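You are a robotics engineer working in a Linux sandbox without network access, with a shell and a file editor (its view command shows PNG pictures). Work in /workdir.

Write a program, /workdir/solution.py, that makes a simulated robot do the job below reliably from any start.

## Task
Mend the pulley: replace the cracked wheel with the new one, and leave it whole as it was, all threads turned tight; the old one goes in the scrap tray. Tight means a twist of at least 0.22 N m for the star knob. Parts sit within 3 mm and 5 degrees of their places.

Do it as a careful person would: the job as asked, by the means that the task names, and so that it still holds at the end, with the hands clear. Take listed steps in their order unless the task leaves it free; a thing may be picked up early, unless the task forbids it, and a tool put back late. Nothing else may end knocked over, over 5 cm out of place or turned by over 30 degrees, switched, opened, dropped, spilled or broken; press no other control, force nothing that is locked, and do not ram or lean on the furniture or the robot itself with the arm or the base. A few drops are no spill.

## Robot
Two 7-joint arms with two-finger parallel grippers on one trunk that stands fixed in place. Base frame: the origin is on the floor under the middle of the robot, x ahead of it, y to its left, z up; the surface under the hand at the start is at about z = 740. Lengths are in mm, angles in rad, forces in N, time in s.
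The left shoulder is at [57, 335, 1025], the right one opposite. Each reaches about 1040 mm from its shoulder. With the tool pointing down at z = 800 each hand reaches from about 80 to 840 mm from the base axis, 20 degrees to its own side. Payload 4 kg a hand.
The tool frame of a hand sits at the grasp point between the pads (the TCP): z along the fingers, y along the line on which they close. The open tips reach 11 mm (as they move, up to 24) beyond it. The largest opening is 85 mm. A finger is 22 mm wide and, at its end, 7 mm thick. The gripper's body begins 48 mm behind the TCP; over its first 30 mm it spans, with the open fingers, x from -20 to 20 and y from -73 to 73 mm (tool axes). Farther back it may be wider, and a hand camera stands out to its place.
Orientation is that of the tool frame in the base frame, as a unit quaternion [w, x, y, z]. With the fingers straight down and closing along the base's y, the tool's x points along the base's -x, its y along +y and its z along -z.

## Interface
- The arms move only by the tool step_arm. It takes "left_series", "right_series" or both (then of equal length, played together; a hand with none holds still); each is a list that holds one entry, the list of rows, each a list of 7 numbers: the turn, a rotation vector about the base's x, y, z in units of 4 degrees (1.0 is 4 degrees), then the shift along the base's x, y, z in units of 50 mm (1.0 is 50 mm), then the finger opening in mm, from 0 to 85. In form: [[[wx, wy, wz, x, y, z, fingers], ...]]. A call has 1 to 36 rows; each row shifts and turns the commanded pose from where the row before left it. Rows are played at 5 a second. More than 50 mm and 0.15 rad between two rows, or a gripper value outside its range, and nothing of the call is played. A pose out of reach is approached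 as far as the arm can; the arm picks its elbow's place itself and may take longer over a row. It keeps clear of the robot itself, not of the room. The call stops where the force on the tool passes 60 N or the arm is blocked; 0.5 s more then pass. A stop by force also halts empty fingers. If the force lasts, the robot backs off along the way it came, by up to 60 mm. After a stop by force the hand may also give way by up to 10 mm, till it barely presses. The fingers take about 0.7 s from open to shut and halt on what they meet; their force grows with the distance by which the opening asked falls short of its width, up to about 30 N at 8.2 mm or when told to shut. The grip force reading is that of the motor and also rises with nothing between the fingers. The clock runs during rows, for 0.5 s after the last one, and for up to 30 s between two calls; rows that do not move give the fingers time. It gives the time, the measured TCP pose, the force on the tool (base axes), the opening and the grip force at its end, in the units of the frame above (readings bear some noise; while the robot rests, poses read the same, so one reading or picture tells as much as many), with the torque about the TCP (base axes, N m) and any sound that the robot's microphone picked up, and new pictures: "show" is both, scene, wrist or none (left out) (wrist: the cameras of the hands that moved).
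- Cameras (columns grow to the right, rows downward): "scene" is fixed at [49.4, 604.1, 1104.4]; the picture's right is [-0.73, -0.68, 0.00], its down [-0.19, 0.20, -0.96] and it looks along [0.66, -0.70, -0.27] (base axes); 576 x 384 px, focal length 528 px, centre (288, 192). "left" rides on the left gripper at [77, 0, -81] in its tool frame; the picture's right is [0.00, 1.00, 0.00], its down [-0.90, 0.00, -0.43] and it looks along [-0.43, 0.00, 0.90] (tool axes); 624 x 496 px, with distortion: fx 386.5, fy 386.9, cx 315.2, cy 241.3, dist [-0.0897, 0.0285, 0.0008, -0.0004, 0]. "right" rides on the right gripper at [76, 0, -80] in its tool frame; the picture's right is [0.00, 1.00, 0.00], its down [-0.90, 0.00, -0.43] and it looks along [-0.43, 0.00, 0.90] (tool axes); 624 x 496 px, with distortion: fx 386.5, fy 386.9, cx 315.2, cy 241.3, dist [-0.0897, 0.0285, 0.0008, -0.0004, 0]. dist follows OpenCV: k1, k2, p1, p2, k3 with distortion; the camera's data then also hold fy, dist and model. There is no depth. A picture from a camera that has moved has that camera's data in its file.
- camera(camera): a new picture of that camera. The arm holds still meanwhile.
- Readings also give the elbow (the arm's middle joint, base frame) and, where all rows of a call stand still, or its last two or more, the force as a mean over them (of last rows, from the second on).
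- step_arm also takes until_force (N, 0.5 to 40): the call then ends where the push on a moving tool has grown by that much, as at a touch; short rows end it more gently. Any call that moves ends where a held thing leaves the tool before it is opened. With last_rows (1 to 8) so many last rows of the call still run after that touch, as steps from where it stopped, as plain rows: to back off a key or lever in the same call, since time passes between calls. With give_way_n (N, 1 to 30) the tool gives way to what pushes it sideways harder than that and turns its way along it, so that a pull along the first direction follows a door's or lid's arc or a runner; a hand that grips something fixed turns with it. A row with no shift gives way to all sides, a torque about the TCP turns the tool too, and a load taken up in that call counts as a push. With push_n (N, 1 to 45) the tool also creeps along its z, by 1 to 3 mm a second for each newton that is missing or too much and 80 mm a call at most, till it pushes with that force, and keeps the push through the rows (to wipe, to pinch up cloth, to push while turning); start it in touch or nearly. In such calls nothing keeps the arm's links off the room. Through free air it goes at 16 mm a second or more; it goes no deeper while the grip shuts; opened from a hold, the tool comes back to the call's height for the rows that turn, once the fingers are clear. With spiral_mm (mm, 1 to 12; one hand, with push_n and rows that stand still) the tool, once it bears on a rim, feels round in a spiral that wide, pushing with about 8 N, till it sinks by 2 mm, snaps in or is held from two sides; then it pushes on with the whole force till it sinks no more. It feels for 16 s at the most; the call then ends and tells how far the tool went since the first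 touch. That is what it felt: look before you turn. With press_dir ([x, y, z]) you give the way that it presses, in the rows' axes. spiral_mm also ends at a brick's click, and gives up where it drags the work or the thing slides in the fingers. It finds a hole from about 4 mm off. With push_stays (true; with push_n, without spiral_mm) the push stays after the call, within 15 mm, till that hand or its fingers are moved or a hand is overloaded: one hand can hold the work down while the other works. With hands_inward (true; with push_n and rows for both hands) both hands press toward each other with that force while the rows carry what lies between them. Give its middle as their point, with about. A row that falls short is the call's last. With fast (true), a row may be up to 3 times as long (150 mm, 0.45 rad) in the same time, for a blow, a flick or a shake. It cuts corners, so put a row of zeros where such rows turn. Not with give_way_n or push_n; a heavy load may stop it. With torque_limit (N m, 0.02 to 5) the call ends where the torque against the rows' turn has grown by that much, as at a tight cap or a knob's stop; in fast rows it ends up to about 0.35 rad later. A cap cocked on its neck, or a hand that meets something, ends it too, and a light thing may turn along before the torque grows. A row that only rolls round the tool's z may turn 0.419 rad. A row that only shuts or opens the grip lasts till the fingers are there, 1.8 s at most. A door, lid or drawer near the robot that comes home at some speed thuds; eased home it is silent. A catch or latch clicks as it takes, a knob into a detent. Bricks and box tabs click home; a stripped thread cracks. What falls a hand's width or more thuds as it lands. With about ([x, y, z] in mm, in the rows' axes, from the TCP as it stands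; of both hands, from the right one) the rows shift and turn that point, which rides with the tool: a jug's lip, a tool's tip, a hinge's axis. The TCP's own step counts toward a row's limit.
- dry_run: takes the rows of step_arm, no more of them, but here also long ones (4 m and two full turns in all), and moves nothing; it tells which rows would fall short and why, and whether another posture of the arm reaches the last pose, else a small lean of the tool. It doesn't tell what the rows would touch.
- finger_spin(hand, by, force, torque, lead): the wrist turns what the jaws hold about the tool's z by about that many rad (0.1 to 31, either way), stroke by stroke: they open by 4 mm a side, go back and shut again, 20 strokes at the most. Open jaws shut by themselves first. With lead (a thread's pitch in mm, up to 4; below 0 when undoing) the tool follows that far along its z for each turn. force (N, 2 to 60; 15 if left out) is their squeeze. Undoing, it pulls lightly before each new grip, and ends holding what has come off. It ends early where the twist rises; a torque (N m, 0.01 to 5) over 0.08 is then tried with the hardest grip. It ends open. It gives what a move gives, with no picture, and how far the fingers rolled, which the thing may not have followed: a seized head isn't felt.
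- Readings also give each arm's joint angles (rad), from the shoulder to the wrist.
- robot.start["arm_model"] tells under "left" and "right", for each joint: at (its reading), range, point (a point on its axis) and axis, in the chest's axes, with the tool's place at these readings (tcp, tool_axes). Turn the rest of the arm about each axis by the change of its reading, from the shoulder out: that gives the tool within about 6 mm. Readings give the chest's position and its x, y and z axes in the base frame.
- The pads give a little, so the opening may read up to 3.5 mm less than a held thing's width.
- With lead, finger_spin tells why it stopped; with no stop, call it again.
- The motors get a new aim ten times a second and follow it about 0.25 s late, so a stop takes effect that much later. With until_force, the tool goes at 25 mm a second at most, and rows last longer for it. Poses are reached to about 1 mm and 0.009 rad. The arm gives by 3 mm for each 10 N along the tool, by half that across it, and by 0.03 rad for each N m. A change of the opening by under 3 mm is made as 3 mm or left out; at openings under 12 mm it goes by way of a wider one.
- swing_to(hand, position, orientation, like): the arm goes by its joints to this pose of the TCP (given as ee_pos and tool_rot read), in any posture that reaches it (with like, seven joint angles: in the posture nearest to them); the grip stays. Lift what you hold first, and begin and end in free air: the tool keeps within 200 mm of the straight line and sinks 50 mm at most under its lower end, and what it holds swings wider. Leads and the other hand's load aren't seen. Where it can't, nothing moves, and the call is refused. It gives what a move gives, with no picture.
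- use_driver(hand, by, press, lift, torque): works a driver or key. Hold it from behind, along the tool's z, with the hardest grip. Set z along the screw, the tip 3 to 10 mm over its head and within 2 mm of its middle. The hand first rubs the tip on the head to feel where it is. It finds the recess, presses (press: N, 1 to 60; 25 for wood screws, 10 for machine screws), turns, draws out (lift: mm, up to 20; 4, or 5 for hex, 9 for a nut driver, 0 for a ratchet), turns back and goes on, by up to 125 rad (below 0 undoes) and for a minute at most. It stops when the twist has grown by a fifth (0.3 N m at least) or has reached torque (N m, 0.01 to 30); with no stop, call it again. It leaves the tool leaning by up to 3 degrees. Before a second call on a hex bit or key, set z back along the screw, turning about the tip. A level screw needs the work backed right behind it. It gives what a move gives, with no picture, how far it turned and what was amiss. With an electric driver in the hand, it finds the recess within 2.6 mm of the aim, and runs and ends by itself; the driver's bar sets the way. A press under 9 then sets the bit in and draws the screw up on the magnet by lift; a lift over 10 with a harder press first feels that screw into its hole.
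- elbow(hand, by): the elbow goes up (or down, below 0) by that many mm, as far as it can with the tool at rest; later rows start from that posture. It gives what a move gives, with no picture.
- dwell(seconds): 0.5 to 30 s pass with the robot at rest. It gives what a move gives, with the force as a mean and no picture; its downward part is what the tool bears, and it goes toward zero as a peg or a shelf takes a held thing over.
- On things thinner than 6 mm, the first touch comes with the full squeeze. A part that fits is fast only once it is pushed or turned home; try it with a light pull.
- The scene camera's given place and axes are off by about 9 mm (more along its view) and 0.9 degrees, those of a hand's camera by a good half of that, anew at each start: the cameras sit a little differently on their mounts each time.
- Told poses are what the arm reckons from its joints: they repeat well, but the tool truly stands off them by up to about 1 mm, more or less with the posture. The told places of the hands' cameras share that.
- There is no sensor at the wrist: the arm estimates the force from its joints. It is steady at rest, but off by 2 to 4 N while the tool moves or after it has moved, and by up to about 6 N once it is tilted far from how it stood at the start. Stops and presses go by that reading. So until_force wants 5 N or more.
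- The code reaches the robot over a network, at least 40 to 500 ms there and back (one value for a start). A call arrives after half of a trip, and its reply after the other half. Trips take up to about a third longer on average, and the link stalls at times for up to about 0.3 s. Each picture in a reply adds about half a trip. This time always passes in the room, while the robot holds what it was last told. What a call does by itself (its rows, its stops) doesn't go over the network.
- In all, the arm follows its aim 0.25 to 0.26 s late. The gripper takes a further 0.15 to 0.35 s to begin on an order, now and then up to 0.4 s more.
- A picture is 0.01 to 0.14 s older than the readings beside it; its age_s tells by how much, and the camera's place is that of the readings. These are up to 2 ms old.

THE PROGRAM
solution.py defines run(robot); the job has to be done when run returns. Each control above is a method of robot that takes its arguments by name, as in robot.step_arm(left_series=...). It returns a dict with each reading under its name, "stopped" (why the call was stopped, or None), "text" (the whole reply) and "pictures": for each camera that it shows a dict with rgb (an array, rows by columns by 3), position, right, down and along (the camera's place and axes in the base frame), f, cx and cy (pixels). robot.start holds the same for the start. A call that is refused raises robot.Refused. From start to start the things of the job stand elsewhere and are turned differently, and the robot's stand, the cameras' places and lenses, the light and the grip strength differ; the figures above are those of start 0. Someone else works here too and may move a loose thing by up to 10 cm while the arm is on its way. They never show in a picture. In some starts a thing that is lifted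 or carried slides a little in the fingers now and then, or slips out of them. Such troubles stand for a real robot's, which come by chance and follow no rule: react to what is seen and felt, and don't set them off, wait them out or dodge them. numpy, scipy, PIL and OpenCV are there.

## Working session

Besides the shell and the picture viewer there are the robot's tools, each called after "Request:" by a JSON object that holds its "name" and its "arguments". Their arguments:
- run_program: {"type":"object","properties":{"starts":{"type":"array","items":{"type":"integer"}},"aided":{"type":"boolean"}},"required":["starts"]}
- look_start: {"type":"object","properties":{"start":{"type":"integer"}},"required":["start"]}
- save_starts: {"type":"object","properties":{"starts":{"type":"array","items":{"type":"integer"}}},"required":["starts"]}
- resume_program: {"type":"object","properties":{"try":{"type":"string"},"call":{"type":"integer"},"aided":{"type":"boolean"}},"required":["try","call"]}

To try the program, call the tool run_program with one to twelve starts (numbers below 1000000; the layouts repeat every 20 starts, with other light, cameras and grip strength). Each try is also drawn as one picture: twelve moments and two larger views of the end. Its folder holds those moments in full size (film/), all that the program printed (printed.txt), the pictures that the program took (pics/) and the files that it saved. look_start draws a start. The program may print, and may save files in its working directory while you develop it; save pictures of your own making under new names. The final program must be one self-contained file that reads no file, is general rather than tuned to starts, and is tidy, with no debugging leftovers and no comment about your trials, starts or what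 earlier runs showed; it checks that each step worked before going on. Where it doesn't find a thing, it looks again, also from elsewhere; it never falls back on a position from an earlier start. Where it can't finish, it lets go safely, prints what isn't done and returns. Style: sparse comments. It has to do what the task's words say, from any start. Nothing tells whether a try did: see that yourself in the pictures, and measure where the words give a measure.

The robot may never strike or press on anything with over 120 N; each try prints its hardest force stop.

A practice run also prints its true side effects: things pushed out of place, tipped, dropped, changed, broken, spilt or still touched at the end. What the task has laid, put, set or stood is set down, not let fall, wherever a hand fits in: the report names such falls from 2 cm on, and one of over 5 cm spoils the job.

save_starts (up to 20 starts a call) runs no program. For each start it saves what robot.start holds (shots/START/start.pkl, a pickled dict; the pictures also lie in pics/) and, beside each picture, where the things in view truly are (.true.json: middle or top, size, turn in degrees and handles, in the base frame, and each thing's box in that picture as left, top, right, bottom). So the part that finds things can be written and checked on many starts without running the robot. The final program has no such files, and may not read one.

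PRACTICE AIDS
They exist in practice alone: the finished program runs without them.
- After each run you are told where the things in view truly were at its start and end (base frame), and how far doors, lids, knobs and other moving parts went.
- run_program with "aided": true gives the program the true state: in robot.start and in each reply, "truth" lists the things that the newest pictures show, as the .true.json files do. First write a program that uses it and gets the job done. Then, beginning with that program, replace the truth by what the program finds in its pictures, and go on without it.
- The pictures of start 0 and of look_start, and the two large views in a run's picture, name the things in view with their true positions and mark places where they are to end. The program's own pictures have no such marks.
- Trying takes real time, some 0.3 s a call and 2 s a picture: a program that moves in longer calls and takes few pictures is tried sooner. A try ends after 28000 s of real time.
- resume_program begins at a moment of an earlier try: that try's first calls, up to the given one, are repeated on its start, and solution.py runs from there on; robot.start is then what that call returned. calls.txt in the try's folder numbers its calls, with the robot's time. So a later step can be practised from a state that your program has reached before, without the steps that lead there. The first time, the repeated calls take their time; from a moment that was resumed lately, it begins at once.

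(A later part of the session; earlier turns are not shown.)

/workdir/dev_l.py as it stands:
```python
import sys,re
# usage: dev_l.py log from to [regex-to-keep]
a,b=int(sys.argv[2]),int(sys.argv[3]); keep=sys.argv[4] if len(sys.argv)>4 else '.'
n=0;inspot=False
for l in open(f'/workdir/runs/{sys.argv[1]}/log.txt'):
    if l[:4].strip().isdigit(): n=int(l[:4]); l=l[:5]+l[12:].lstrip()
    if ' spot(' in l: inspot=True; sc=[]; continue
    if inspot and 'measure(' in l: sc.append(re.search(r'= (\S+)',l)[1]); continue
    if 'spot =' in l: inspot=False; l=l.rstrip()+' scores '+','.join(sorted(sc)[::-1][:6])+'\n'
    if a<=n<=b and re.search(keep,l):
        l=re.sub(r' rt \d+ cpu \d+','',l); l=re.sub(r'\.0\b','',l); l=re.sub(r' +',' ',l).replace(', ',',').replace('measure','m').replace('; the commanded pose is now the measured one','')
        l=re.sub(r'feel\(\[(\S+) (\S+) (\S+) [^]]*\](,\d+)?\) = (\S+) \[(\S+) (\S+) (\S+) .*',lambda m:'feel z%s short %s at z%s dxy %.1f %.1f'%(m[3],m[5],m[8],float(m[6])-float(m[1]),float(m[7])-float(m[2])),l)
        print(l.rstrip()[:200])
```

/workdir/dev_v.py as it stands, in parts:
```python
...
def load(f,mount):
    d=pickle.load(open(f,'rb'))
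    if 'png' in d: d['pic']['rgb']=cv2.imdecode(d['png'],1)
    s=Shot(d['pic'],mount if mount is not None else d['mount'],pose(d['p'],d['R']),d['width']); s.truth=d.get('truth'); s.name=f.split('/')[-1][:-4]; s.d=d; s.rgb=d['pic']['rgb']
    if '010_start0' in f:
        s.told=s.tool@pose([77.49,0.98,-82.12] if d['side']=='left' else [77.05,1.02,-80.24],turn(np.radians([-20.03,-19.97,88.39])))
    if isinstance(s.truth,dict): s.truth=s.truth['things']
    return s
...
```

```bash
cd /workdir && cat src/e_bench.py; for s in 20 21 22 23 24 26 27 28 30 33 35 36; do echo "== $s: $(grep -c FORCED runs/012_start$s/log.txt) drops"; grep -v '^ *[0-9]' runs/012_start$s/log.txt | cut -c1-110 | uniq -c | tail -4; done
```

```text
# ---------------------------------------------------------------- what lies where

STUD_TOP = TABLE + 79
THREAD = 9.0
SEEN = 0.38
LEANS = {'knob': (0, 47, 90, 180), 'hanger': (0, 106), 'spacer': (0, 90), 'ring': (0, 90),
         'wheel': (0,), 'plate': (0,), 'tray': (0,)}


class Chart:
    """A map of the table."""
    LOW, HIGH = np.array([150, -700]), np.array([1150, 850])

    def __init__(self, cell, value):
        self.cell = cell
        self.values = np.full(((self.HIGH - self.LOW) // cell).astype(int), value, np.float32)

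    def cells(self, points):
        return np.clip(np.round((points[..., :2] - self.LOW) / self.cell), 0, np.array(self.values.shape) - 1).astype(np.int32)

    def points(self):
        xy = np.moveaxis(np.indices(self.values.shape), 0, -1) * self.cell + self.LOW
        return np.dstack([xy, np.full(self.values.shape, TABLE)])

    def __call__(self, points):
        cells = self.cells(np.asarray(points))
        return self.values[cells[..., 0], cells[..., 1]]


class Bench:
    """The parts, and the bare table between them. The frame's x points to the stud of the cracked wheel."""

    def __init__(self):
        self.nest = Part('nest', 'nest', 'dark')
        self.frame = Part('frame', 'frame', 'red')
        self.old = Part('cracked wheel', 'wheel', 'pale', (STUD, 8))
        self.new = Part('new wheel', 'wheel', 'dark', (STUD, 8))
        self.sound = Part('sound wheel', 'wheel', 'dark', (-STUD, 8))
        self.rings = [Part('thrust ring', 'ring', 'yellow', (x, 40)) for x in (STUD, -STUD)]
        self.plate = Part('side plate', 'plate', 'red', (0, 50))
        self.spacers = [Part('spacer', 'spacer', 'pale', (x, 54)) for x in (STUD, -STUD)]
        self.hanger = Part('hanger', 'hanger', 'pale', (0, 63))
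        self.knobs = [Part('star knob', 'knob', 'dark', (x, 67)) for x in (STUD, -STUD)]
        self.tray = Part('scrap tray', 'tray', 'yellow')
        whole = [self.frame, self.old, self.sound, *self.rings, self.plate, *self.spacers, self.hanger, *self.knobs]
        for part in whole:
            part.mounted = True
        self.parts = whole + [self.nest, self.new, self.tray]
        self.room = Chart(5, 100)

    @property
    def scene(self):
        return [part for part in self.parts if not part.lost]

    @property
    def pulley(self):
        return [part for part in self.scene if part.mounted]

    def place_pulley(self, frame):
        for part in self.parts:
            if part.mounted or part is self.nest:
                part.pose, part.lost = frame @ part.seat, False

    def seat(self, part):
        return self.frame.pose @ part.seat

    def entry(self, part):
        """Where the part comes to rest when it is put on: a knob on top of its thread, anything else in its seat."""
        return shifted(self.seat(part), UP * THREAD * (part.kind == 'knob'))

    def relief(self, margin, without=None, cell=1):
        """The height of whatever is known to stand on the table, grown sideways by the margin."""
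        chart = Chart(cell, TABLE)
        hulls = [(apply(part.pose, slab.hull()), slab.solid)
                 for part in self.scene if part is not without for slab in part.slabs]
        for points, solid in sorted(hulls, key=lambda pair: pair[0][:, 2].max()):
            outline, top = cv2.convexHull(chart.cells(points)[:, ::-1].copy()), points[:, 2].max()
            cv2.polylines(chart.values, [outline], True, top, max(1, round(2 * margin / cell)))
            if solid:
                cv2.fillConvexPoly(chart.values, outline, top)
        return chart

    def chart_room(self, shots):
        """Map how far each place is from anything that is not bare table."""
        points, seen, marked = self.room.points(), False, False
        for shot in shots:
            colour = cv2.GaussianBlur(shot.colour, (0, 0), 1.2) + 0.02
            green = colour[..., 1]
            rough = cv2.morphologyEx(np.log(green), cv2.MORPH_GRADIENT, np.ones((5, 5))) > 0.13
            odd = rough | (green < 0.55) | (np.abs(colour / green[..., None] - 1).max(-1) > 0.12)
            pixels = shot.project(points)
            inside = sample(shot.window, pixels) > 0.99
            seen, marked = seen | inside, marked | inside & (sample(odd.astype(np.float32), pixels) > 0.5)
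        self.room.values = ndimage.distance_transform_edt(seen & ~marked) * self.room.cell

    def spots(self, part, attitude):
        """Free places for the part in that attitude, the handiest first."""
        points = self.room.points()
        gap = Chart(self.room.cell, 0)
        gap.values = ndimage.distance_transform_edt(self.relief(0, part, gap.cell).values <= TABLE) * gap.cell
        spine = np.linspace(-1, 1, 7)[:, None] * attitude[:3, 0] * (0 if part.round else part.length - part.width)
        spare = np.min([np.minimum(self.room(points + step) - 8, gap(points + step)) for step in spine], axis=0)
        spare -= part.width
        cost = apart(points, self.seat(part)[:, 3]) + 2 * np.maximum(points[..., 0] - self.frame.at[0] + 40, 0)
        cost += np.where(spare < 14, np.inf, 10 * np.maximum(28 - spare, 0))
        for _ in range(12):
            best = np.unravel_index(np.argmin(cost), cost.shape)
            if np.isfinite(cost[best]):
                yield shifted(attitude, points[best] * (1, 1, 0))
            cost[apart(points, points[best]) < 55] = np.inf

    def forbid(self, place):
        self.room.values = np.minimum(self.room.values, apart(self.room.points(), place))

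    def measure(self, part, shots):
        """Fit the part to the pictures from about where it is; tell how well it fits."""
        scene, start, tries = self.scene, part.pose, []
        for roll in part.rolls:
            part.pose = start @ pose(rotation=about_z(roll))
            refine([part], shots, scene, (5, 5, 0.3, 0, 0, 5), (14, 9, 6))
            rough = part.pose
            if part is not self.tray:
                refine([part], shots, scene, (3, 3, 3, 5, 5, 5), (6, 4, 3))
                if part.height < 10 and tilt(part.pose) > 90:
                    part.pose = part.pose @ pose(UP * part.height, turn((np.pi, 0, 0)))
                if tilt(part.pose) > max(2, 110 / part.length):
                    tries.append((support(part, shots, scene) - 0.08, part.pose))
            for frame in (rough, part.pose):
                if tilt(frame) < 12:
                    part.pose = pose(apply(frame, UP * part.height) - UP * part.height, about_z(heading(frame[:, 0])))
                    refine([part], shots, scene, (3, 3, 2, 0, 0, 3), (7, 5, 3))
                    tries.append((support(part, shots, scene), part.pose))
        part.pose = max(tries, key=first)[1]
        return support(part, shots, scene)

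    def plausible(self, part):
        """Whether the part rests on something, is inside nothing, and is not where it was looked for in vain."""
        points, core, others = part.points, apply(part.pose, part.core), [p for p in self.scene if p is not part]
        height = points[:, 2].min() - TABLE
        gaps = [min(other.distance(points).min(), part.distance(other.points).min()) for other in others]
        return (height > -5 and min([height] + gaps) < 5
                and not any((other.distance(core) < -1).mean() > 0.2 for other in others)
                and not any(np.linalg.norm(part.middle - decoy) < 5 for decoy in part.decoys))

    def spot(self, part, shots, centre, radius):
        """Search the pictures for the part, in any attitude, on the table or on the pulley."""
        before, part.lost = part.pose, True
        scene, leans = self.scene, LEANS[part.kind]
        survey = Survey(shots, part.tint, centre, radius, max(1.5, radius / 170))
        guesses = sum((survey.candidates(part, attitudes(part, lean), 24 if lean % 180 else 8, scene)
                       for lean in leans), [])
        if before is not None and part is not self.tray:
            survey = Survey(shots, part.tint, self.frame.at, 125 + part.length, 1.5)
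            for floor, lean in product((29, 40, 54, 67, 77), leans):
                guesses += survey.candidates(part, attitudes(part, lean, TABLE + floor), 4, scene)
            guesses += [before, self.seat(part), self.entry(part)]
        rough, fine = [], [(SEEN - 0.06, before)]
        for part.pose in guesses:
            refine([part], shots, scene, (4, 4, 2, 0, 0, 8), (8, 5))
            rough.append((support(part, shots, scene), part.pose))
        for _, part.pose in sorted(rough, key=first, reverse=True)[:8]:
            fit = self.measure(part, shots)
            if self.plausible(part):
                fine.append((fit, part.pose))
        part.pose = max(fine, key=first)[1]
        part.lost = part.pose is before
        if not part.lost and not part.round and part.pose[:3, 0] @ self.frame.pose[:3, 0] < 0:
            part.pose = part.pose @ pose(rotation=about_z(180))
        return not part.lost

    def audit(self, shots):
        """Count as lost the loose parts that should show in the pictures and do not."""
        for part in self.scene:
            if not part.mounted and part is not self.nest:
                before, others = part.pose, [other for other in self.scene if other is not part]
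                views = [shot for shot in shots if np.linalg.norm(shot.camera[:3, 3] - part.at) < 330
                         and shot.shows(apply(before, part.core), others).mean() > 0.7]
                refine([part], views, self.scene, (2, 2, 0, 0, 0, 2), (6, 4, 3))
                part.pose, part.lost = before, bool(views) and support(part, views, self.scene) < 0.25

    def measure_pulley(self, shots):
        firm = [part for part in self.pulley if part.kind != 'knob']
        before = self.frame.pose
        refine(firm, shots, self.scene, (3, 3, 1, 0, 0, 2), (10, 6, 4, 3))
        for part in self.pulley:
            if part not in firm:
                part.pose = self.frame.pose @ inverse(before) @ part.pose
        return max(support(part, shots, self.scene) for part in firm)

    def sight_pulley(self, shot, guesses):
        """How well the whole pulley fits one picture, and its pose there, from guesses at the side plate's pose."""
        tries = [(0, None)]
        for guess in guesses:
            self.place_pulley(guess @ inverse(self.plate.seat))
            bulk = [self.plate, self.nest, self.old, self.sound, self.hanger]
            refine(bulk, [shot], self.scene, (8, 8, 10, 0.5, 0.5, 3), (16, 11, 7, 4))
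            tries.append((np.mean([support(part, [shot], self.scene) for part in bulk[:2]]), self.nest.pose))
        return max(tries, key=first)

    def calibrate(self, mount, shots):
        """Find the error of a camera's told pose, and the pulley's place, from views of the whole pulley."""
        plate, start, sightings = self.plate, self.frame.pose, []
        turns = [resting(plate, 0, heading(start[:, 0]) + spin, plate.at[2] + rise)
                 for spin, rise in product((-3, 0, 3), (-15, 0, 15))]
        spread, mount[:] = np.array([6, 6, 12, 0.7, 0.7, 0.7, 15, 15, 4]), 0
        marks = apply(plate.seat, plate.core / 2)
        for shot in shots:
            fit, frame = self.sight_pulley(shot, Survey([shot], 'red', start[:, 3], 150, 2).candidates(plate, turns, 4))
            if fit > 0:
                sightings.append((shot, fit, shot.project(apply(frame, marks))))

        def arrange(numbers):
            mount[:] = numbers[:6]
            self.place_pulley(start @ nudge((*numbers[6:8], 0, 0, 0, numbers[8])))

        def misses(numbers):
            arrange(numbers)
            errors = [(shot.project(apply(self.frame.pose, marks)) - seen) * fit ** 3 for shot, fit, seen in sightings]
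            return np.r_[numbers / spread, 30 * numbers[3:6], np.ravel(errors)]

        rough = least_squares(misses, np.zeros(9), loss='soft_l1', x_scale=spread).x
        firm = [part for part in self.pulley if part.kind != 'knob']
        adjust(firm, shots, self.scene, lambda numbers: arrange(rough + numbers), spread, (12, 9, 6, 6, 4, 4, 3, 3))
        if min(support(plate, [shot], self.scene) for shot in shots) < SEEN:
            arrange(np.zeros(9))
            return False
        refine([self.nest], shots, self.scene, (1, 1, 0, 0, 0, 1))
        return True


== 20: 1 drops
      1 Trying again: the star knob slipped out of the fingers.
     15 Trying again: no hand can get at the star knob.
      1 Stopped: too many attempts failed. Not done: take off that knob; undo a star knob; take off that knob; take of
== 21: 11 drops
      2 Trying again: the fingers did not close on the part.
     10 Trying again: something is in the way of the fingers.
      2 Trying again: the star knob is not where it was.
      1 Stopped: too many attempts failed. Not done: put on and tighten a star knob; check the scrap tray.
== 22: 1 drops
      1 Trying again: the left arm was stopped: stopped in row 1 (left hand): the arm was blocked; the commanded pose 
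      3 Trying again: the left arm did not get there.
      2 Trying again: the left arm was stopped: stopped in row 1 (left hand): the arm was blocked (hand on something o
      1 Stopped: too many attempts failed. Not done: take off that knob; undo a star knob; take off that knob; take of
== 23: 2 drops
      2 Trying again: the star knob slipped out of the fingers.
     15 Trying again: the left arm did not get there.
      1 Stopped: too many attempts failed. Not done: take off that knob; take off the hanger; take off the spacer; tak
== 24: 7 drops
      1 Trying again: the fingers did not close on the part.
      2 Trying again: the spacer is not where it was.
      2 Trying again: something is in the way of the fingers.
      1 Stopped: too many attempts failed. Not done: put on the spacer; put on the hanger; put on and tighten a star k
== 26: 7 drops
      1 Trying again: no hand can get at the spacer.
      1 Trying again: something is in the way of the fingers.
     14 Trying again: the left arm did not get there.
      1 Stopped: too many attempts failed. Not done: put on the spacer; put on the spacer; put on the hanger; put on a
== 27: 5 drops
      3 Trying again: the spacer slipped out of the fingers.
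      1 Trying again: the side plate slipped out of the fingers.
     15 Trying again: no hand can get at the side plate.
      1 Stopped: too many attempts failed. Not done: take off the side plate; take off the thrust ring; put the cracke
== 28: 2 drops
      1 Trying again: the star knob slipped out of the fingers.
      1 Trying again: the hanger slipped out of the fingers.
     15 Trying again: no hand can get at the hanger.
      1 Stopped: too many attempts failed. Not done: take off the hanger; take off the spacer; take off the spacer; ta
== 30: 4 drops
      1 Trying again: the spacer slipped out of the fingers.
      1 Trying again: the side plate slipped out of the fingers.
      7 Trying again: the side plate is not where it was.
      1 Stopped: the side plate was not found. Not done: take off the side plate; take off the thrust ring; put the cr
== 33: 2 drops
      1 Trying again: the hanger slipped out of the fingers.
      1 Trying again: the spacer slipped out of the fingers.
     15 Trying again: no hand can get at the spacer.
      1 Stopped: too many attempts failed. Not done: take off the spacer; take off the spacer; take off the side plate
== 35: 3 drops
      5 Trying again: no hand can get at the hanger.
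      2 Trying again: the hanger is not where it was.
      8 Trying again: no hand can get at the hanger.
      1 Stopped: too many attempts failed. Not done: take off the hanger; take off the spacer; take off the spacer; ta
== 36: 4 drops
      1 Trying again: no hand can get at the hanger.
      1 Trying again: the thrust ring slipped out of the fingers.
      1 Trying again: the cracked wheel slipped out of the fingers.
      1 Stopped: the cracked wheel was not found. Not done: put the cracked wheel in the scrap tray; put on the new wh
```

```bash
cd /workdir && for s in 23 26; do echo == $s; n=$(grep -n -m1 'did not get there' runs/012_start$s/log.txt | cut -d: -f1); sed -n "$((n-14)),$((n+10))p" runs/012_start$s/log.txt | cut -c1-260; done
```

```text
== 23
 220  503.0  measure(<star knobB>, (#44,#45,#46,#47)) = 0.52 [516.7 216.8 756.2 h-97.7 t87.9] TRUE [505.0, 218.0, 758.0] h80.0 t90 err [-0.1  0.4 -1.4]
 220  503.0  measure(<star knobB>, (#44,#45,#46,#47)) = 0.32 [329.2 57.9 760.7 h-150.0 t92.3] TRUE [545.0, 20.0, 752.0] h-91.0 t0 err [-221.4   48.5    8.2]
 220  503.0  measure(<star knobB>, (#44,#45,#46,#47)) = 0.36 [354.2 -42.7 753.9 h-136.9 t89.7] TRUE [545.0, 20.0, 752.0] h-91.0 t0 err [-199.   -53.9    2. ]
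 220  503.0  measure(<star knobB>, (#44,#45,#46,#47)) = 0.45 [299.4 66.5 757.7 h26.8 t90.1] TRUE [545.0, 20.0, 752.0] h-91.0 t0 err [-240.2   35.7    5.6]
 220  503.0  measure(<star knobB>, (#44,#45,#46,#47)) = 0.37 [308.2 84.4 756.4 h27.1 t87.5] TRUE [545.0, 20.0, 752.0] h-91.0 t0 err [-231.2   53.8    4.9]
 220  503.0  measure(<star knobB>, (#44,#45,#46,#47)) = 0.38 [358.4 72.1 760.2 h-153.6 t90.0] TRUE [545.0, 20.0, 752.0] h-91.0 t0 err [-191.9   62.8    8.2]
 220  503.0  measure(<star knobB>, (#44,#45,#46,#47)) = 0.31 [325.3 56.0 758.2 h-152.4 t92.5] TRUE [545.0, 20.0, 752.0] h-91.0 t0 err [-225.4   46.5    5.6]
 220  503.0 spot = True [516.7 216.8 756.2 h-97.7 t87.9] TRUE [505.0, 218.0, 758.0] h80.0 t90 err [-0.1  0.4 -1.4]
 226  518.2 measure(<star knobB>, (#48,#49)) = 0.58 [517.1 216.5 758.0 h-98.5 t88.7] TRUE [505.0, 218.0, 758.0] h80.0 t90 err [0.3 0.3 0.3]
 226  518.2 bring(<star knobB>, laid_aside) rt 1251 cpu 43
 226  518.2  plan(<star knobB>, None) = plan(left [489.4 220.7 766.9 h-8.5 t127.3] w6 -> [545.0 166.8 768.3 h-89.8 t144.0] w-71 False) 
 232  527.2  measure(<star knobB>, (#50,#51)) = 0.56 [517.2 216.2 757.9 h-98.8 t91.6] TRUE [505.0, 218.0, 758.0] h80.0 t90 err [ 0.3  0.1 -0.4]
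 232  527.2  plan(<star knobB>, None) = plan(left [489.0 220.6 765.3 h-8.8 t124.4] w5 -> [545.0 166.8 768.3 h-89.8 t144.0] w-71 False) 
 232  527.2  pick(<star knobB>, plan(left [489.0 220.6 765.3 h-8.8 t124.4] w5 -> [545.0 166.8 768.3 h-89.8 t144.0] w-71 False)) rt 1262 cpu 44
Trying again: the left arm did not get there.
 235  533.5 withdraw() rt 1268 cpu 44
 236  536.2 look_about([493.2 219.9 890.6]) rt 1270 cpu 44
Trying again: the left arm did not get there.
 248  555.0 withdraw() rt 1293 cpu 44
 249  556.2 look_about([490.8 219.4 929.3]) rt 1294 cpu 44
Trying again: the left arm did not get there.
 252  558.8 withdraw() rt 1297 cpu 44
 253  560.0 look_about([488.1 218.1 928.4]) rt 1298 cpu 44
Trying again: the left arm did not get there.
 256  562.6 withdraw() rt 1302 cpu 44
== 26
 627 1260.5  plan(<spacerA>, <frame>) = plan(left [845.3 -29.9 766.7 h-71.9 t127.4] w-47 -> [498.0 -3.6 768.0 h-119.7 t164.0] w-82 False) 
 633 1272.1  measure(<spacerA>, (#151,#152)) = 0.04 [854.8 -53.9 753.5 h18.3 t88.8] TRUE [499.0, 0.0, 744.0] h-89.0 t0 err [354.4 -49.7   9.6]
 633 1272.1  spot(<spacerA>, (#151,#152), [850.32 -45.34 754.23], 42.72) rt 2291 cpu 99
 633 1272.1   measure(<spacerA>, (#151,#152)) = 0.44 [878.5 -44.0 752.9 h19.8 t89.3] TRUE [499.0, 0.0, 744.0] h-89.0 t0 err [378.  -39.7   9. ]
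 633 1272.1   measure(<spacerA>, (#151,#152)) = 0.37 [876.0 -36.1 752.7 h16.3 t88.9] TRUE [499.0, 0.0, 744.0] h-89.0 t0 err [378.2 -40.4   8.8]
 633 1272.1   measure(<spacerA>, (#151,#152)) = 0.42 [878.8 -43.9 751.9 h-160.1 t89.3] TRUE [499.0, 0.0, 744.0] h-89.0 t0 err [378.3 -39.7   8. ]
 633 1272.1   measure(<spacerA>, (#151,#152)) = 0.37 [880.1 -44.9 745.1 h16.0 t87.6] TRUE [499.0, 0.0, 744.0] h-89.0 t0 err [382.4 -49.2   1.2]
 633 1272.1   measure(<spacerA>, (#151,#152)) = 0.37 [880.2 -44.8 745.5 h-163.9 t87.7] TRUE [499.0, 0.0, 744.0] h-89.0 t0 err [382.5 -49.1   1.6]
 633 1272.1   measure(<spacerA>, (#151,#152)) = 0.44 [878.5 -44.0 752.9 h19.8 t89.3] TRUE [499.0, 0.0, 744.0] h-89.0 t0 err [378.  -39.7   8.9]
 633 1272.1   measure(<spacerA>, (#151,#152)) = 0.15 [868.1 -7.4 753.0 h155.3 t90.0] TRUE [499.0, 0.0, 744.0] h-89.0 t0 err [367.3 -11.5   9. ]
 633 1272.1   measure(<spacerA>, (#151,#152)) = 0.37 [880.2 -44.8 745.4 h-163.9 t87.7] TRUE [499.0, 0.0, 744.0] h-89.0 t0 err [382.4 -49.2   1.6]
 633 1272.1  spot = True [878.5 -44.0 752.9 h19.8 t89.3] TRUE [499.0, 0.0, 744.0] h-89.0 t0 err [378.  -39.7   9. ]
 633 1272.1  plan(<spacerA>, <frame>) = plan(left [868.5 -25.3 769.8 h-89.5 t125.3] w-54 -> [494.9 -7.0 769.7 h-134.7 t164.0] w-97 False) 
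 633 1272.1  pick(<spacerA>, plan(left [868.5 -25.3 769.8 h-89.5 t125.3] w-54 -> [494.9 -7.0 769.7 h-134.7 t164.0] w-97 False)) rt 2292 cpu 100
Trying again: the left arm did not get there.
 636 1277.9 withdraw() rt 2299 cpu 100
 638 1281.1 look_about([867.6 -28.  888.6]) rt 2303 cpu 100
 650 1302.8 look_about = (#153,#154,#155,#156) 
 650 1302.8 bring(<spacerA>, seated, <frame>) rt 2329 cpu 100
 650 1302.8  plan(<spacerA>, <frame>) = plan(left [868.5 -25.3 769.8 h-89.5 t125.3] w-54 -> [494.9 -7.0 769.7 h-134.7 t164.0] w-97 False) 
Trying again: the left arm did not get there.
 653 1312.0 withdraw() rt 2339 cpu 101
 655 1315.0 look_about([874.7   6.3 888.2]) rt 2344 cpu 101
 667 1336.0 look_about = (#157,#158,#159,#160) 
 667 1336.0 bring(<spacerA>, seated, <frame>) rt 2365 cpu 101
```

```bash
cd /workdir && awk '$1>=232 && $1<=256' runs/012_start23/raw.txt | cut -c1-250 | sed 's/tq \[[^]]*\]//' ; echo; awk '$1>=633 && $1<=637' runs/012_start26/raw.txt | cut -c1-250| sed 's/tq \[[^]]*\]//'; grep -A12 '^233\|^ *233' runs/012_start23/calls.txt | head -20 | cut -c1-200; python3 -c "
import pickle
s=pickle.load(open('shots/0/start.pkl','rb'))
for j in s['arm_model']['left']['joints'] if 'joints' in s['arm_model']['left'] else [s['arm_model']['left']]: print(j)
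print({k:v for k,v in s['arm_model']['left'].items() if k!='joints'})
"
```

```text
233 531.7 left 10 {} [493.1, 220.2, 811.8] f [-1.6, 1.5, -1.3]  w 48.4 0.0 q [-0.223, 0.876, -0.784, 2.529, -0.616, -1.072, 0.623] el [371.1, 408.0, 1297.1] 
234 532.7 left 2 {} [493.1, 220.6, 811.4] f [-1.0, 1.2, -2.2]  w 48.4 0.1 q [-0.365, 1.061, -1.051, 2.531, -0.726, -1.271, 0.85] el [398.0, 468.0, 1235.0] 
235 533.5 left 2 {} [493.1, 220.5, 811.3] f [-0.9, 1.2, -2.1]  w 48.4 0.0 q [-0.365, 1.063, -1.051, 2.531, -0.724, -1.272, 0.85] el [398.0, 468.0, 1235.0] 
236 536.2 left 8 {} [493.2, 219.9, 890.6] f [-0.7, 1.3, -2.3]  w 48.4 0.1 q [-0.469, 0.949, -1.36, 1.716, -2.176, -1.316, 2.196] el [357.0, 492.9, 1275.0] 
237 541.1 left 19 {} [493.1, 220.2, 929.4] f [0.2, 1.2, -2.7]  w 85.2 0.0 q [-0.309, 0.6, -0.874, 1.669, -2.634, -1.112, 0.323] el [280.1, 407.9, 1374.9] 
240 545.8 left 14 {} [492.6, 220.3, 929.4] f [-2.5, 0.1, -3.1]  w 85.2 0.1 q [-0.463, 0.806, -1.272, 1.66, -2.344, -1.295, 1.639] el [323.8, 472.9, 1320.1] 
243 550.5 left 14 {} [492.9, 220.6, 929.6] f [-2.1, 0.3, -0.1]  w 85.2 0.2 q [-0.496, 1.031, -1.578, 1.662, -2.11, -1.527, 3.018] el [368.9, 510.2, 1247.1] 
246 553.4 left 14 {} [492.3, 220.1, 929.0] f [-3.1, 0.4, -1.3]  w 85.2 0.2 q [-0.365, 1.433, -2.073, 1.669, -1.777, -2.049, 3.058] el [443.1, 491.9, 1088.0] 
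247 554.2 left 9 {} [491.3, 219.4, 929.4] f [-2.8, 1.0, -1.7]  w 85.2 0.1 q [-0.363, 1.431, -2.072, 1.67, -1.78, -2.049, 3.061] el [443.9, 490.9, 1089.0] 
248 555.0 left 9 {} [491.3, 219.5, 929.5] f [-2.9, 1.1, -1.6]  w 85.2 0.2 q [-0.363, 1.431, -2.072, 1.67, -1.78, -2.049, 3.061] el [443.9, 492.0, 1089.0] 
249 556.2 left 3 {} [490.8, 219.4, 929.3] f [-2.5, 1.0, -1.3]  w 85.2 0.0 q [-0.363, 1.431, -2.072, 1.672, -1.78, -2.047, 3.06] el [444.2, 491.1, 1089.0] 
250 557.2 left 12 {} [490.0, 218.9, 929.5] f [-2.9, 0.8, -1.2]  w 85.2 0.1 q [-0.363, 1.431, -2.072, 1.676, -1.782, -2.049, 3.065] el [444.2, 491.1, 1089.0] 
251 558.0 left 9 {} [489.0, 218.4, 928.4] f [-2.7, 1.3, -0.8]  w 85.2 0.1 q [-0.361, 1.431, -2.072, 1.679, -1.782, -2.046, 3.061] el [444.2, 491.1, 1089.0] 
252 558.8 left 9 {} [488.6, 218.3, 928.9] f [-2.6, 1.4, -1.0]  w 85.2 0.1 q [-0.361, 1.429, -2.07, 1.684, -1.782, -2.046, 3.063] el [443.9, 490.9, 1090.1] 
253 560.0 left 3 {} [488.1, 218.1, 928.4] f [-2.3, 1.4, -1.3]  w 85.2 0.0 q [-0.363, 1.431, -2.072, 1.679, -1.787, -2.046, 3.065] el [444.0, 491.0, 1088.9] 
254 561.0 left 12 {} [488.1, 218.1, 928.7] f [-2.3, 1.4, -1.4]  w 85.2 0.0 q [-0.363, 1.431, -2.072, 1.679, -1.787, -2.046, 3.065] el [444.0, 491.0, 1088.9] 
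255 561.8 left 9 {} [488.1, 218.1, 928.6] f [-2.3, 1.4, -1.5]  w 85.2 0.1 q [-0.363, 1.431, -2.072, 1.679, -1.787, -2.046, 3.065] el [444.0, 491.0, 1088.9] 
256 562.6 left 9 {} [486.9, 217.5, 928.6] f [-2.9, 0.8, -1.8]  w 85.2 0.1 q [-0.361, 1.429, -2.07, 1.689, -1.785, -2.046, 3.065] el [444.1, 491.1, 1090.0] 

634 1276.0 left 8 {} [867.3, -28.6, 815.6] f [-9.8, -0.4, 5.5]  w 37.1 0.1 q [0.01, 1.422, -0.766, 0.672, -0.124, 0.557, 1.525] el [475.9, 333.0, 1091.1] 
635 1277.0 left 1 {} [867.4, -28.6, 815.5] f [-14.4, -1.7, 12.0]  w 36.7 0.0 q [0.014, 1.421, -0.761, 0.668, -0.122, 0.559, 1.52] el [475.0, 330.9, 1092.2] 
636 1277.9 left 1 {} [867.5, -28.5, 815.3] f [-17.8, -3.3, 18.1]  w 36.7 0.2 q [0.012, 1.422, -0.766, 0.672, -0.122, 0.553, 1.529] el [476.0, 331.9, 1091.0] 
637 1280.0 left 7 {} [870.7, -18.9, 871.3] f [-1.8, 3.2, -1.1]  w 37.1 0.0 q [0.372, 1.283, -0.168, 0.337, 0.15, 0.96, 0.925] el [438.1, 189.0, 1145.1] 
233 527.2 s dwell
234 527.4 s camera
235 531.7 s step_arm
236 532.7 s step_arm
237 533.5 s step_arm
238 536.2 s step_arm
239 541.1 s step_arm
240 542.3 s dwell
241 542.4 s camera
242 545.8 s step_arm
243 546.9 s dwell
244 547.0 s camera
245 550.5 s step_arm
{'at': [-0.50615, 0.46565, -1.09746, 1.36956, 0.4098, 1.54915, 2.59077], 'range': [[-3.05433, 3.05433], [-2.19911, 2.19911], [-3.05433, 3.05433], [0.03491, 2.53073], [-3.05433, 3.05433], [-2.04204, 2.04204], [-3.05433, 3.05433]], 'point': [[60.0, 330.0, -128.4], [57.4, 334.7, 0.0], [136.9, 386.1, 188.0], [216.5, 426.9, 378.5], [390.7, 312.3, 376.5], [480.7, 256.5, 374.1], [480.4, 256.2, 206.7]], 'axis': [[0.0, 0.0, -1.0], [-0.4849, 0.8746, 0.0], [0.3926, 0.2177, 0.8936], [0.4745, 0.7843, -0.3996], [0.8504, -0.5257, -0.022], [0.5258, 0.8506, -0.0013], [-0.001, -0.0009, -1.0]], 'slides': [False, False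, False, False, False, False, False], 'tcp': [480.3, 256.0, 64.6], 'tool_axes': [[-1.0, 0.0028, 0.001], [0.0028, 1.0, -0.0009], [-0.001, -0.0009, -1.0]]}
{'at': [-0.50615, 0.46565, -1.09746, 1.36956, 0.4098, 1.54915, 2.59077], 'range': [[-3.05433, 3.05433], [-2.19911, 2.19911], [-3.05433, 3.05433], [0.03491, 2.53073], [-3.05433, 3.05433], [-2.04204, 2.04204], [-3.05433, 3.05433]], 'point': [[60.0, 330.0, -128.4], [57.4, 334.7, 0.0], [136.9, 386.1, 188.0], [216.5, 426.9, 378.5], [390.7, 312.3, 376.5], [480.7, 256.5, 374.1], [480.4, 256.2, 206.7]], 'axis': [[0.0, 0.0, -1.0], [-0.4849, 0.8746, 0.0], [0.3926, 0.2177, 0.8936], [0.4745, 0.7843, -0.3996], [0.8504, -0.5257, -0.022], [0.5258, 0.8506, -0.0013], [-0.001, -0.0009, -1.0]], 'slides': [False, False, False, False, False, False, False], 'tcp': [480.3, 256.0, 64.6], 'tool_axes': [[-1.0, 0.0028, 0.001], [0.0028, 1.0, -0.0009], [-0.001, -0.0009, -1.0]]}
```

```bash
cd /workdir && ls runs/012_start20 | grep -v pkl; ls runs/011_start12 | grep -v pkl; cat dev_v.py dev_crop.py dev_replay.py | head -120
```

```text
calls.txt
film
film.png
log.txt
pics
printed.txt
raw.txt
solution.py
calls.txt
film
film.png
log.txt
pics
printed.txt
raw.txt
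solution.py
import pickle,glob,sys,time,os
src=''.join(open('/workdir/src/'+f).read() for f in sorted(os.listdir('/workdir/src')) if f[0] in 'abcdefgh' and f.endswith('.py'))
open('/tmp/src_all.py','w').write(src)
exec(compile(src,'/tmp/src_all.py','exec'))
np.set_printoptions(precision=2,suppress=True,linewidth=200)
def load(f,mount):
    d=pickle.load(open(f,'rb'))
    if 'png' in d: d['pic']['rgb']=cv2.imdecode(d['png'],1)
    s=Shot(d['pic'],mount if mount is not None else d['mount'],pose(d['p'],d['R']),d['width']); s.truth=d.get('truth'); s.name=f.split('/')[-1][:-4]; s.d=d; s.rgb=d['pic']['rgb']
    if '010_start0' in f:
        s.told=s.tool@pose([77.49,0.98,-82.12] if d['side']=='left' else [77.05,1.02,-80.24],turn(np.radians([-20.03,-19.97,88.39])))
    if isinstance(s.truth,dict): s.truth=s.truth['things']
    return s
def draw(shot,parts,sc=2,crop=None):
    im=(255*np.clip(shot.rgb/table_colour(shot.rgb.astype('f'))*0.75,0,1)**0.7).astype(np.uint8)[...,::-1]
    im=cv2.resize(im,None,fx=sc,fy=sc,interpolation=cv2.INTER_CUBIC if sc>=1 else cv2.INTER_AREA)
    for p in parts:
        pts,_=visible_edges(p,shot,parts)
        for u in shot.project(apply(p.pose,pts)):
            u=np.round((u+.5)*sc-.5).astype(int); cv2.circle(im,tuple(map(int,u)),1 if sc>1.2 else 0,(0,255,0),-1)
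    if crop is not None: im=im[int(crop[1]*sc):int(crop[3]*sc),int(crop[0]*sc):int(crop[2]*sc)].copy()
    cv2.putText(im,getattr(shot,'name',''),(4,14),0,0.5,(0,255,255),1)
    return im
def sheet(ims,cols,name='a'):
    h=max(i.shape[0] for i in ims);w=max(i.shape[1] for i in ims)
    M=np.zeros((h*-(-len(ims)//cols),w*cols,3),np.uint8)
    for k,i in enumerate(ims): M[k//cols*h:k//cols*h+i.shape[0],k%cols*w:k%cols*w+i.shape[1]]=i
    cv2.imwrite('/workdir/view/'+name+'.png',M)
TINT=dict(plate='red',frame='red',hanger='pale',spacer='pale',wheel='dark',ring='yellow',knob='dark',nest='dark',tray='yellow')
def P(kind,x,y,z,yaw=0,tint=None):
    p=Part(kind,kind,tint or TINT[kind]); p.pose=pose((x,y,z),about_z(yaw)); return p
def start_shot(s,side,mount):
    d=pickle.load(open(f'/workdir/shots/{s}/start.pkl','rb')); w,x,y,z=d[side+'_tool_rot']
    sh=Shot(d['pictures'][side],mount,pose(d[side+'_ee_pos'],Rotation.from_quat([x,y,z,w]).as_matrix()),85); sh.rgb=d['pictures'][side]['rgb']; sh.name=f'{s}{side}'; return sh
exec(open('dev_v.py').read())
def crops(run,ns,point,half=60,sc=3,parts=()):
    ims=[]
    for n in ns:
        s=load(f'runs/{run}/s{n:03d}.pkl',None) if isinstance(n,int) else n
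        u=s.project(np.array(point,float)); u=np.clip(u,half,np.array([624,496])-half)
        ims.append(draw(s,parts,sc,(*(u-half),*(u+half))))
    return ims
exec(open('dev_replay.py').read().split("if __name__")[0])
def scored(s,p,scene,size=380):
    u=s.project(p.points); c=(u.min(0)+u.max(0))/2; half=(u.max(0)-u.min(0)).max()/2+8; sc=size/2/half
    im=(255*np.clip(s.rgb/table_colour(s.rgb.astype('f'))*0.75,0,1)**0.7).astype(np.uint8)[...,::-1]
    M=np.array([[sc,0,size/2-sc*c[0]],[0,sc,size/2-sc*c[1]]]); im=cv2.warpAffine(im,M,(size,size),flags=cv2.INTER_CUBIC)
    pts,tan=visible_edges(p,s,scene)
    if len(pts):
        _,_,w,m=nearest_edges(s,p.pose,pts,tan,3); w=w*np.exp(-(m/1.3)**2)
        for q,v in zip(s.project(apply(p.pose,pts)),w): cv2.circle(im,tuple(map(int,np.round(M@[*q,1]))),1,(0,int(255*v),int(255*(1-v))),-1)
    cv2.putText(im,'%s %.2f'%(s.name,support(p,[s],scene)),(4,14),0,0.5,(0,255,255),1)
    return im
exec(open('dev_dims.py').read().split('def dims')[0])
import re,collections
def calls(run):
    inspot=False
    for l in open(f'runs/{run}/log.txt'):
        if ' spot(' in l: inspot=True
        if 'spot =' in l: inspot=False
        m=re.search(r' measure\(<(.*?)([AB]?)>, \((.*?)\)\)',l)
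        if m and not inspot: yield m[1],m[2],[int(x[1:]) for x in m[3].split(',')]
def setup(run,name,ab,ns):
    shots=[load(f'runs/{run}/s{n:03d}.pkl',None) for n in ns]
    true_scene(shots[-1]); b=shots[-1].bench
    p=[q for q in b.parts if q.name==name and (not ab or (q.seat[0,3]>0)==(ab=='A'))][0]
    tp=p.pose if p.good else None
    for q in b.parts: q.pose=q.belief
    return b,p,shots,tp
if __name__=='__main__':
  res=collections.defaultdict(list)
  for run in sys.argv[2:]:
    for name,ab,ns in calls(run):
        if not re.search(sys.argv[1],name): continue
        b,p,shots,tp=setup(run,name,ab,ns)
        if tp is None: continue
        p.mounted=False
        if apart(p.at,b.frame.at)<73: b.measure_pulley(shots)
        f=b.measure(p,shots); e=p.at-tp[:3,3]
        res[name,tp[2,3]>745].append('%.2f z%+.1f d%.1f%s'%(f,e[2],np.hypot(*e[:2]),' t%.1f'%tilt(p.pose) if tilt(p.pose)>.1 else ''))
  for k in sorted(res): print(k,' | '.join(res[k]))
```

```bash
cd /workdir && python3 - <<'E'
import cv2,glob,numpy as np
ims=[]
for s in (20,21,22,23,24,26,27,28,30,33,35,36):
    f=sorted(glob.glob(f'runs/012_start{s}/film/*'))
    im=cv2.imread(f[-1]); 
    if s==20: print(f, im.shape)
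    im=cv2.resize(im,(480,int(480*im.shape[0]/im.shape[1])),interpolation=cv2.INTER_AREA)
    cv2.putText(im,str(s),(5,25),0,0.8,(0,0,255),2); ims.append(im)
cv2.imwrite('view/a.png',np.vstack([np.hstack(ims[i:i+4]) for i in (0,4,8)]))
E
```

```text
['runs/012_start20/film/00_0s.png', 'runs/012_start20/film/01_36s.png', 'runs/012_start20/film/02_59s.png', 'runs/012_start20/film/03_96s.png', 'runs/012_start20/film/04_130s.png', 'runs/012_start20/film/05_196s.png', 'runs/012_start20/film/06_248s.png', 'runs/012_start20/film/07_352s.png', 'runs/012_start20/film/08_446s.png', 'runs/012_start20/film/09_631s.png', 'runs/012_start20/film/10_744s.png', 'runs/012_start20/film/11_826s.png'] (400, 640, 3)
```

View /workdir/view/a.png

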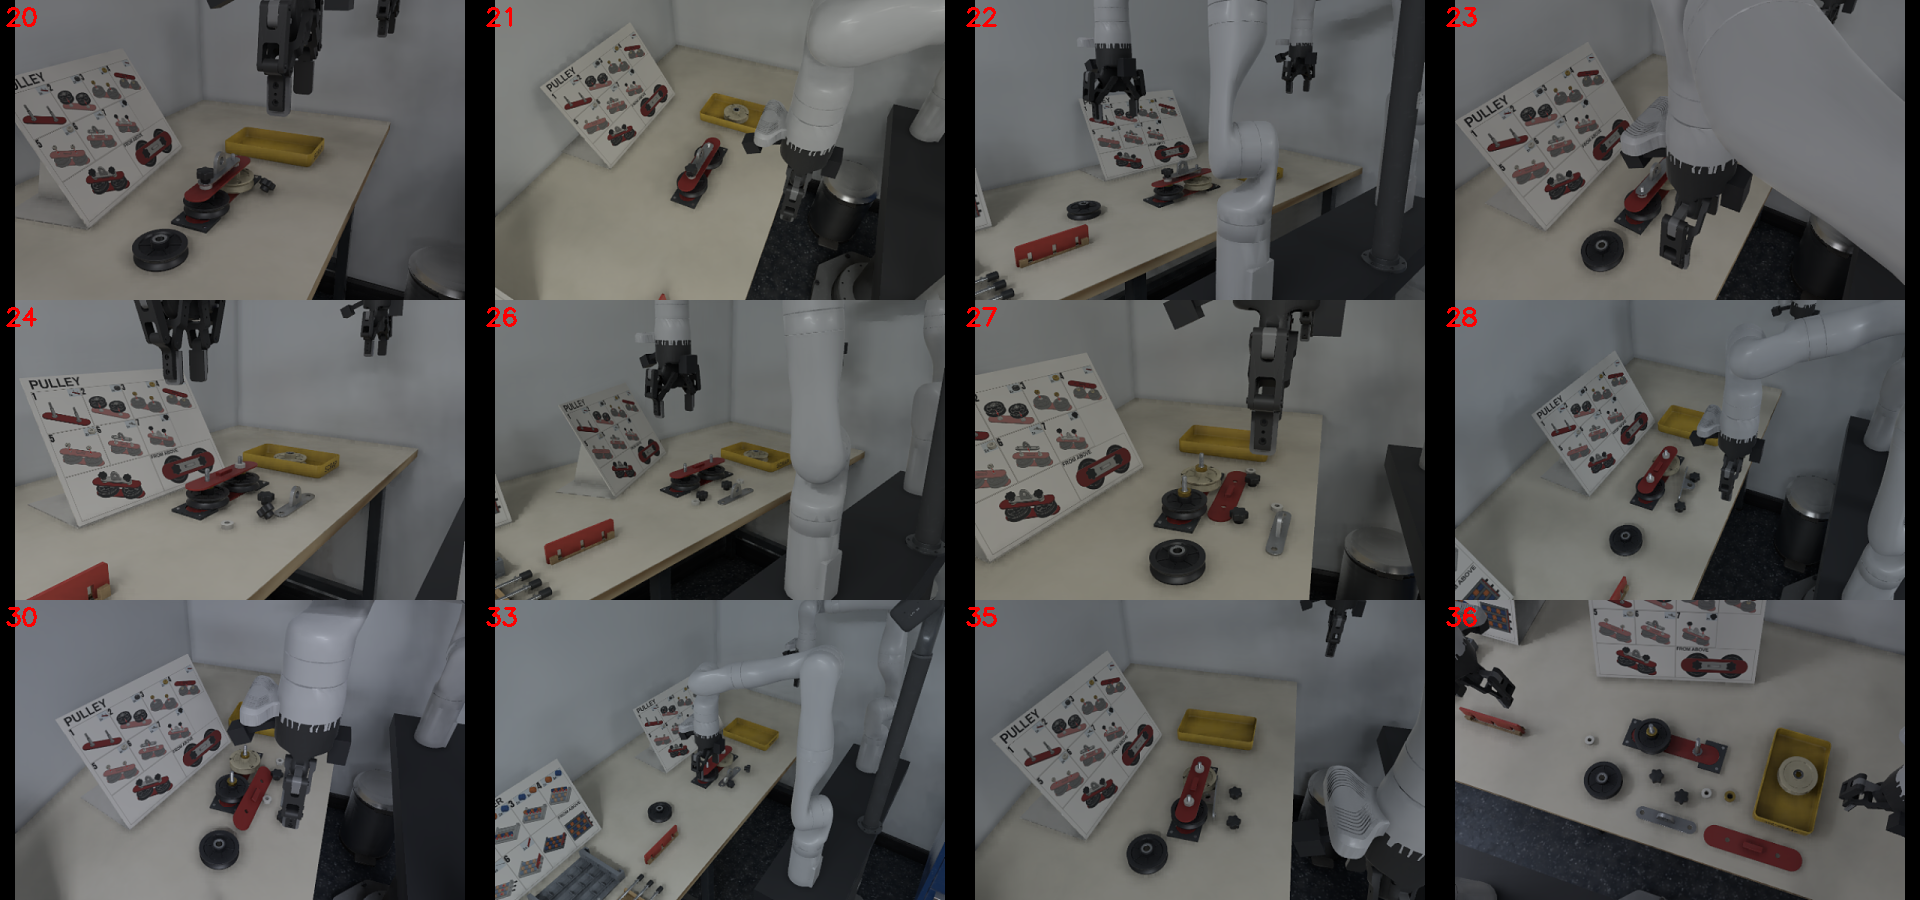

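```bash
cd /workdir && for s in 21 22; do n=$(grep FORCED runs/012_start$s/log.txt | tail -1 | cut -c1-4); echo "== $s from $n"; python3 dev_l.py 012_start$s $n $((n+90)) 'FORCED|spot =|plan\(<|Trying|AUDIT| m\(|feel|inspect_load|\|' | head -42 | cut -c1-170; done
```

```text
== 21 from 1020
1020 feel z783.6 short 0 at z784 dxy -0.7 0.9
1020 FORCED DROP <star knobA> 30 36
1021 | heard: thud,thud
Trying again: the star knob slipped out of the fingers.
1035 spot = True [915.4 182.8 747 h50.2 t45.7] TRUE [695,199,819] h-17 t0 err [226.9 -21.9 -63.6] scores 0.49,0.43,0.41,0.41,0.40,0.38
1035 plan(<star knobA>,<frame>) = plan(left [917.9 176 771.1 h-35.8 t150.9] w-23 -> [593.7 115 768 h-75.3 t128] w-53 False)
1041 spot = True [935.5 206.4 756.7 h-107.3 t90.7] TRUE [695,199,819] h-17 t0 err [229.1 10.9 -62.5] scores 0.40,0.32,0.31,0.30,0.30,0.28
1041 plan(<star knobA>,<frame>) = plan(left [908.4 214.7 764.5 h-17 t125.3] w-9 -> [595 101.8 768.3 h-90.3 t144] w-67 False)
1043 feel z764.5 short 0 at z764.8 dxy -0.3 0.8
Trying again: the fingers did not close on the part.
1057 plan(<star knobA>,<frame>) = plan(left [908.4 214.7 764.5 h-17 t125.3] w-9 -> [595 101.8 768.3 h-90.3 t144] w-67 False)
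1063 spot = True [951 163.4 762.6 h-111.1 t92] TRUE [695,199,819] h-17 t0 err [244.8 -31.6 -56.8] scores 0.44,0.33,0.33,0.30,0.28,0.26
1063 plan(<star knobA>,<frame>) = plan(left [924.1 173 769.8 h-19.6 t124] w-9 -> [595 101.8 768.3 h-90.3 t144] w-67 False)
1067 feel z769.8 short 0 at z775.3 dxy 0.7 0.3
Trying again: the fingers did not close on the part.
1081 plan(<star knobA>,<frame>) = plan(left [924.1 173 769.8 h-19.6 t124] w-9 -> [595 101.8 768.3 h-90.3 t144] w-67 False)
1087 spot = True [966.3 156.8 762.3 h-110 t90.8] TRUE [695,199,819] h-17 t0 err [260. -38.1 -56.8] scores 0.41,0.40,0.39,0.37,0.35,0.34
1087 plan(<star knobA>,<frame>) = plan(left [939.7 166.6 770.1 h-20.4 t125.2] w-10 -> [595 101.8 768.3 h-90.3 t144] w-67 False)
1090 feel z770.1 short 30.48 at z800.6 dxy 0.0 0.4
Trying again: something is in the way of the fingers.
1103 plan(<star knobA>,<frame>) = plan(left [939.7 166.6 770.1 h-20.4 t125.2] w-10 -> [595 101.8 768.3 h-90.3 t144] w-67 False)
1109 plan(<star knobA>,<frame>) = plan(left [940.5 168.1 768.3 h-21 t127.3] w-11 -> [595 101.8 768.3 h-90.3 t144] w-67 False)
== 22 from  102
 102 feel z859 short 0 at z859.6 dxy 0.1 0.7
 102 FORCED DROP <star knobA> 1 8
 103 | heard: thud
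Trying again: the star knob slipped out of the fingers.
 117 spot = False [462.1 -27.8 792.4 h-88 t0.3] TRUE [545,98,819] h-90 t0 err [ -82.9 -125.8 -14.6] scores 0.74,0.31,0.31,0.31,0.29,0.29
 126 spot = True [238.6 -95.5 757.4 h-130.7 t88.9] TRUE [545,98,819] h-90 t0 err [-315.5 -185.7 -61.4] scores 0.36,0.35,0.35,0.34,0.34,0.31
 132 spot = True [261.7 -44.2 760.6 h74.7 t89.5] TRUE [545,98,819] h-90 t0 err [-271.8 -145.5 -58.3] scores 0.40,0.37,0.34,0.30,0.30,0.26
 132 plan(<star knobA>,None) = plan(right [288.8 -51.9 769.1 h164.2 t126.5] w114 -> [439.2 -24.2 768.3 h135 t144] w96 False)
 139 spot = False [261.7 -44.2 760.6 h74.7 t89.5] TRUE [545,98,819] h-90 t0 err [-271.8 -145.5 -58.3] scores 0.30,0.27,0.27,0.27,0.25,0.22
Trying again: the star knob is not where it was.
 152 spot = False [261.7 -44.2 760.6 h74.7 t89.5] TRUE [545,98,819] h-90 t0 err [-271.8 -145.5 -58.3] scores 0.33,0.29,0.28,0.26,0.26,0.25
 161 spot = False [261.7 -44.2 760.6 h74.7 t89.5] TRUE [545,98,819] h-90 t0 err [-271.8 -145.5 -58.3] scores 0.37,0.31,0.29,0.29,0.28,0.28
 171 spot = True [594.6 -18.6 796.2 h-102 t81.4] TRUE [545,98,819] h-90 t0 err [ 37.7 -115.9 -21. ] scores 0.46,0.44,0.39,0.36,0.31,0.31
 177 spot = True [572.2 43.7 831.5 h-89.1 t88.8] TRUE [545,98,819] h-90 t0 err [ 15.2 -54.3 12.8] scores 0.60,0.59,0.50,0.43,0.41,0.37
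Trying again: no hand can get at the star knob.
 190 spot = True [545.9 69.1 780.5 h30.2 t0] TRUE [545,98,819] h-90 t0 err [ 0.9 -28.9 -26.5] scores 0.62,0.40,0.38,0.36,0.34,0.29
```

```bash
cd /workdir && ls runs | tr '\n' ' '; echo; for d in runs/00[6-9]_* runs/010_* runs/011_*; do [ -f $d/raw.txt ] && grep 'left the tool' $d/raw.txt | sed "s|^|$d |" | sed 's/ f \[.*\] w / w /; s/q \[.*el \[[^]]*\]//' | cut -c1-170; done; for d in runs/011_*; do echo $d $(grep -c slipped $d/log.txt); done | tr '\n' ' '; cat runs/011_start12/printed.txt | tail -5 | cut -c1-300
```

```text
002_start0 003_start0 004_start0 005_start0 006_start0 007_start0 008_start1 008_start11 008_start15 008_start16 008_start17 008_start2 008_start7 008_start8 009_start0 009_start2 009_start4 009_start7 010_start0 010_start1 010_start15 010_start16 011_start11 011_start12 011_start15 011_start16 011_start17 011_start2 011_start3 011_start4 011_start5 011_start6 011_start7 011_start9 012_start20 012_start21 012_start22 012_start23 012_start24 012_start26 012_start27 012_start28 012_start30 012_start33 012_start35 012_start36 
runs/010_start0 277 595.2 left 36 {} [642.6, 294.4, 837.2] w 0.0 23.8  stopped in row 4 (left hand): the held thing left the tool; the commanded pose is now the 
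runs/010_start0 413 789.5 left 11 {} [536.2, 62.6, 820.3] w 0.0 24.2  stopped in row 4 (left hand): the held thing left the tool; the commanded pose is now the 
runs/011_start11 349 839.1 left 18 {} [630.1, 341.5, 832.1] w 0.0 22.8  stopped in row 14 (left hand): the held thing left the tool; the commanded pose is now the
runs/011_start12 101 238.9 right 9 {} [544.8, 9.9, 783.9] w 25.0 34.0  stopped in row 9 (right hand): the held thing left the tool; the commanded pose is now the
runs/011_start12 328 623.9 left 12 {'until_force': 14} [644.7, -17.1, 829.5] w 9.6 33.6  stopped in row 8 (left hand): the held thing left the tool; the commanded pose is
runs/011_start12 442 800.6 left 10 {} [556.8, -111.0, 786.8] w 0.0 26.7  stopped in row 1 (left hand): the held thing left the tool; the commanded pose is now the 
runs/011_start12 501 897.0 left 17 {} [488.4, 217.7, 814.5] w 0.0 27.2  stopped in row 4 (left hand): the held thing left the tool; the commanded pose is now the 
runs/011_start6 372 706.2 left 21 {} [621.3, 371.0, 831.8] w 0.0 29.4  stopped in row 3 (left hand): the held thing left the tool; the commanded pose is now the 
runs/011_start11 1 runs/011_start12 4 runs/011_start15 0 runs/011_start16 0 runs/011_start17 0 runs/011_start2 0 runs/011_start3 0 runs/011_start4 0 runs/011_start5 0 runs/011_start6 2 runs/011_start7 0 runs/011_start9 0 Trying again: no hand can get at the star knob.
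Trying again: no hand can get at the star knob.
Trying again: no hand can get at the star knob.
Stopped: too many attempts failed. Not done: put on and tighten a star knob; check the scrap tray.
```

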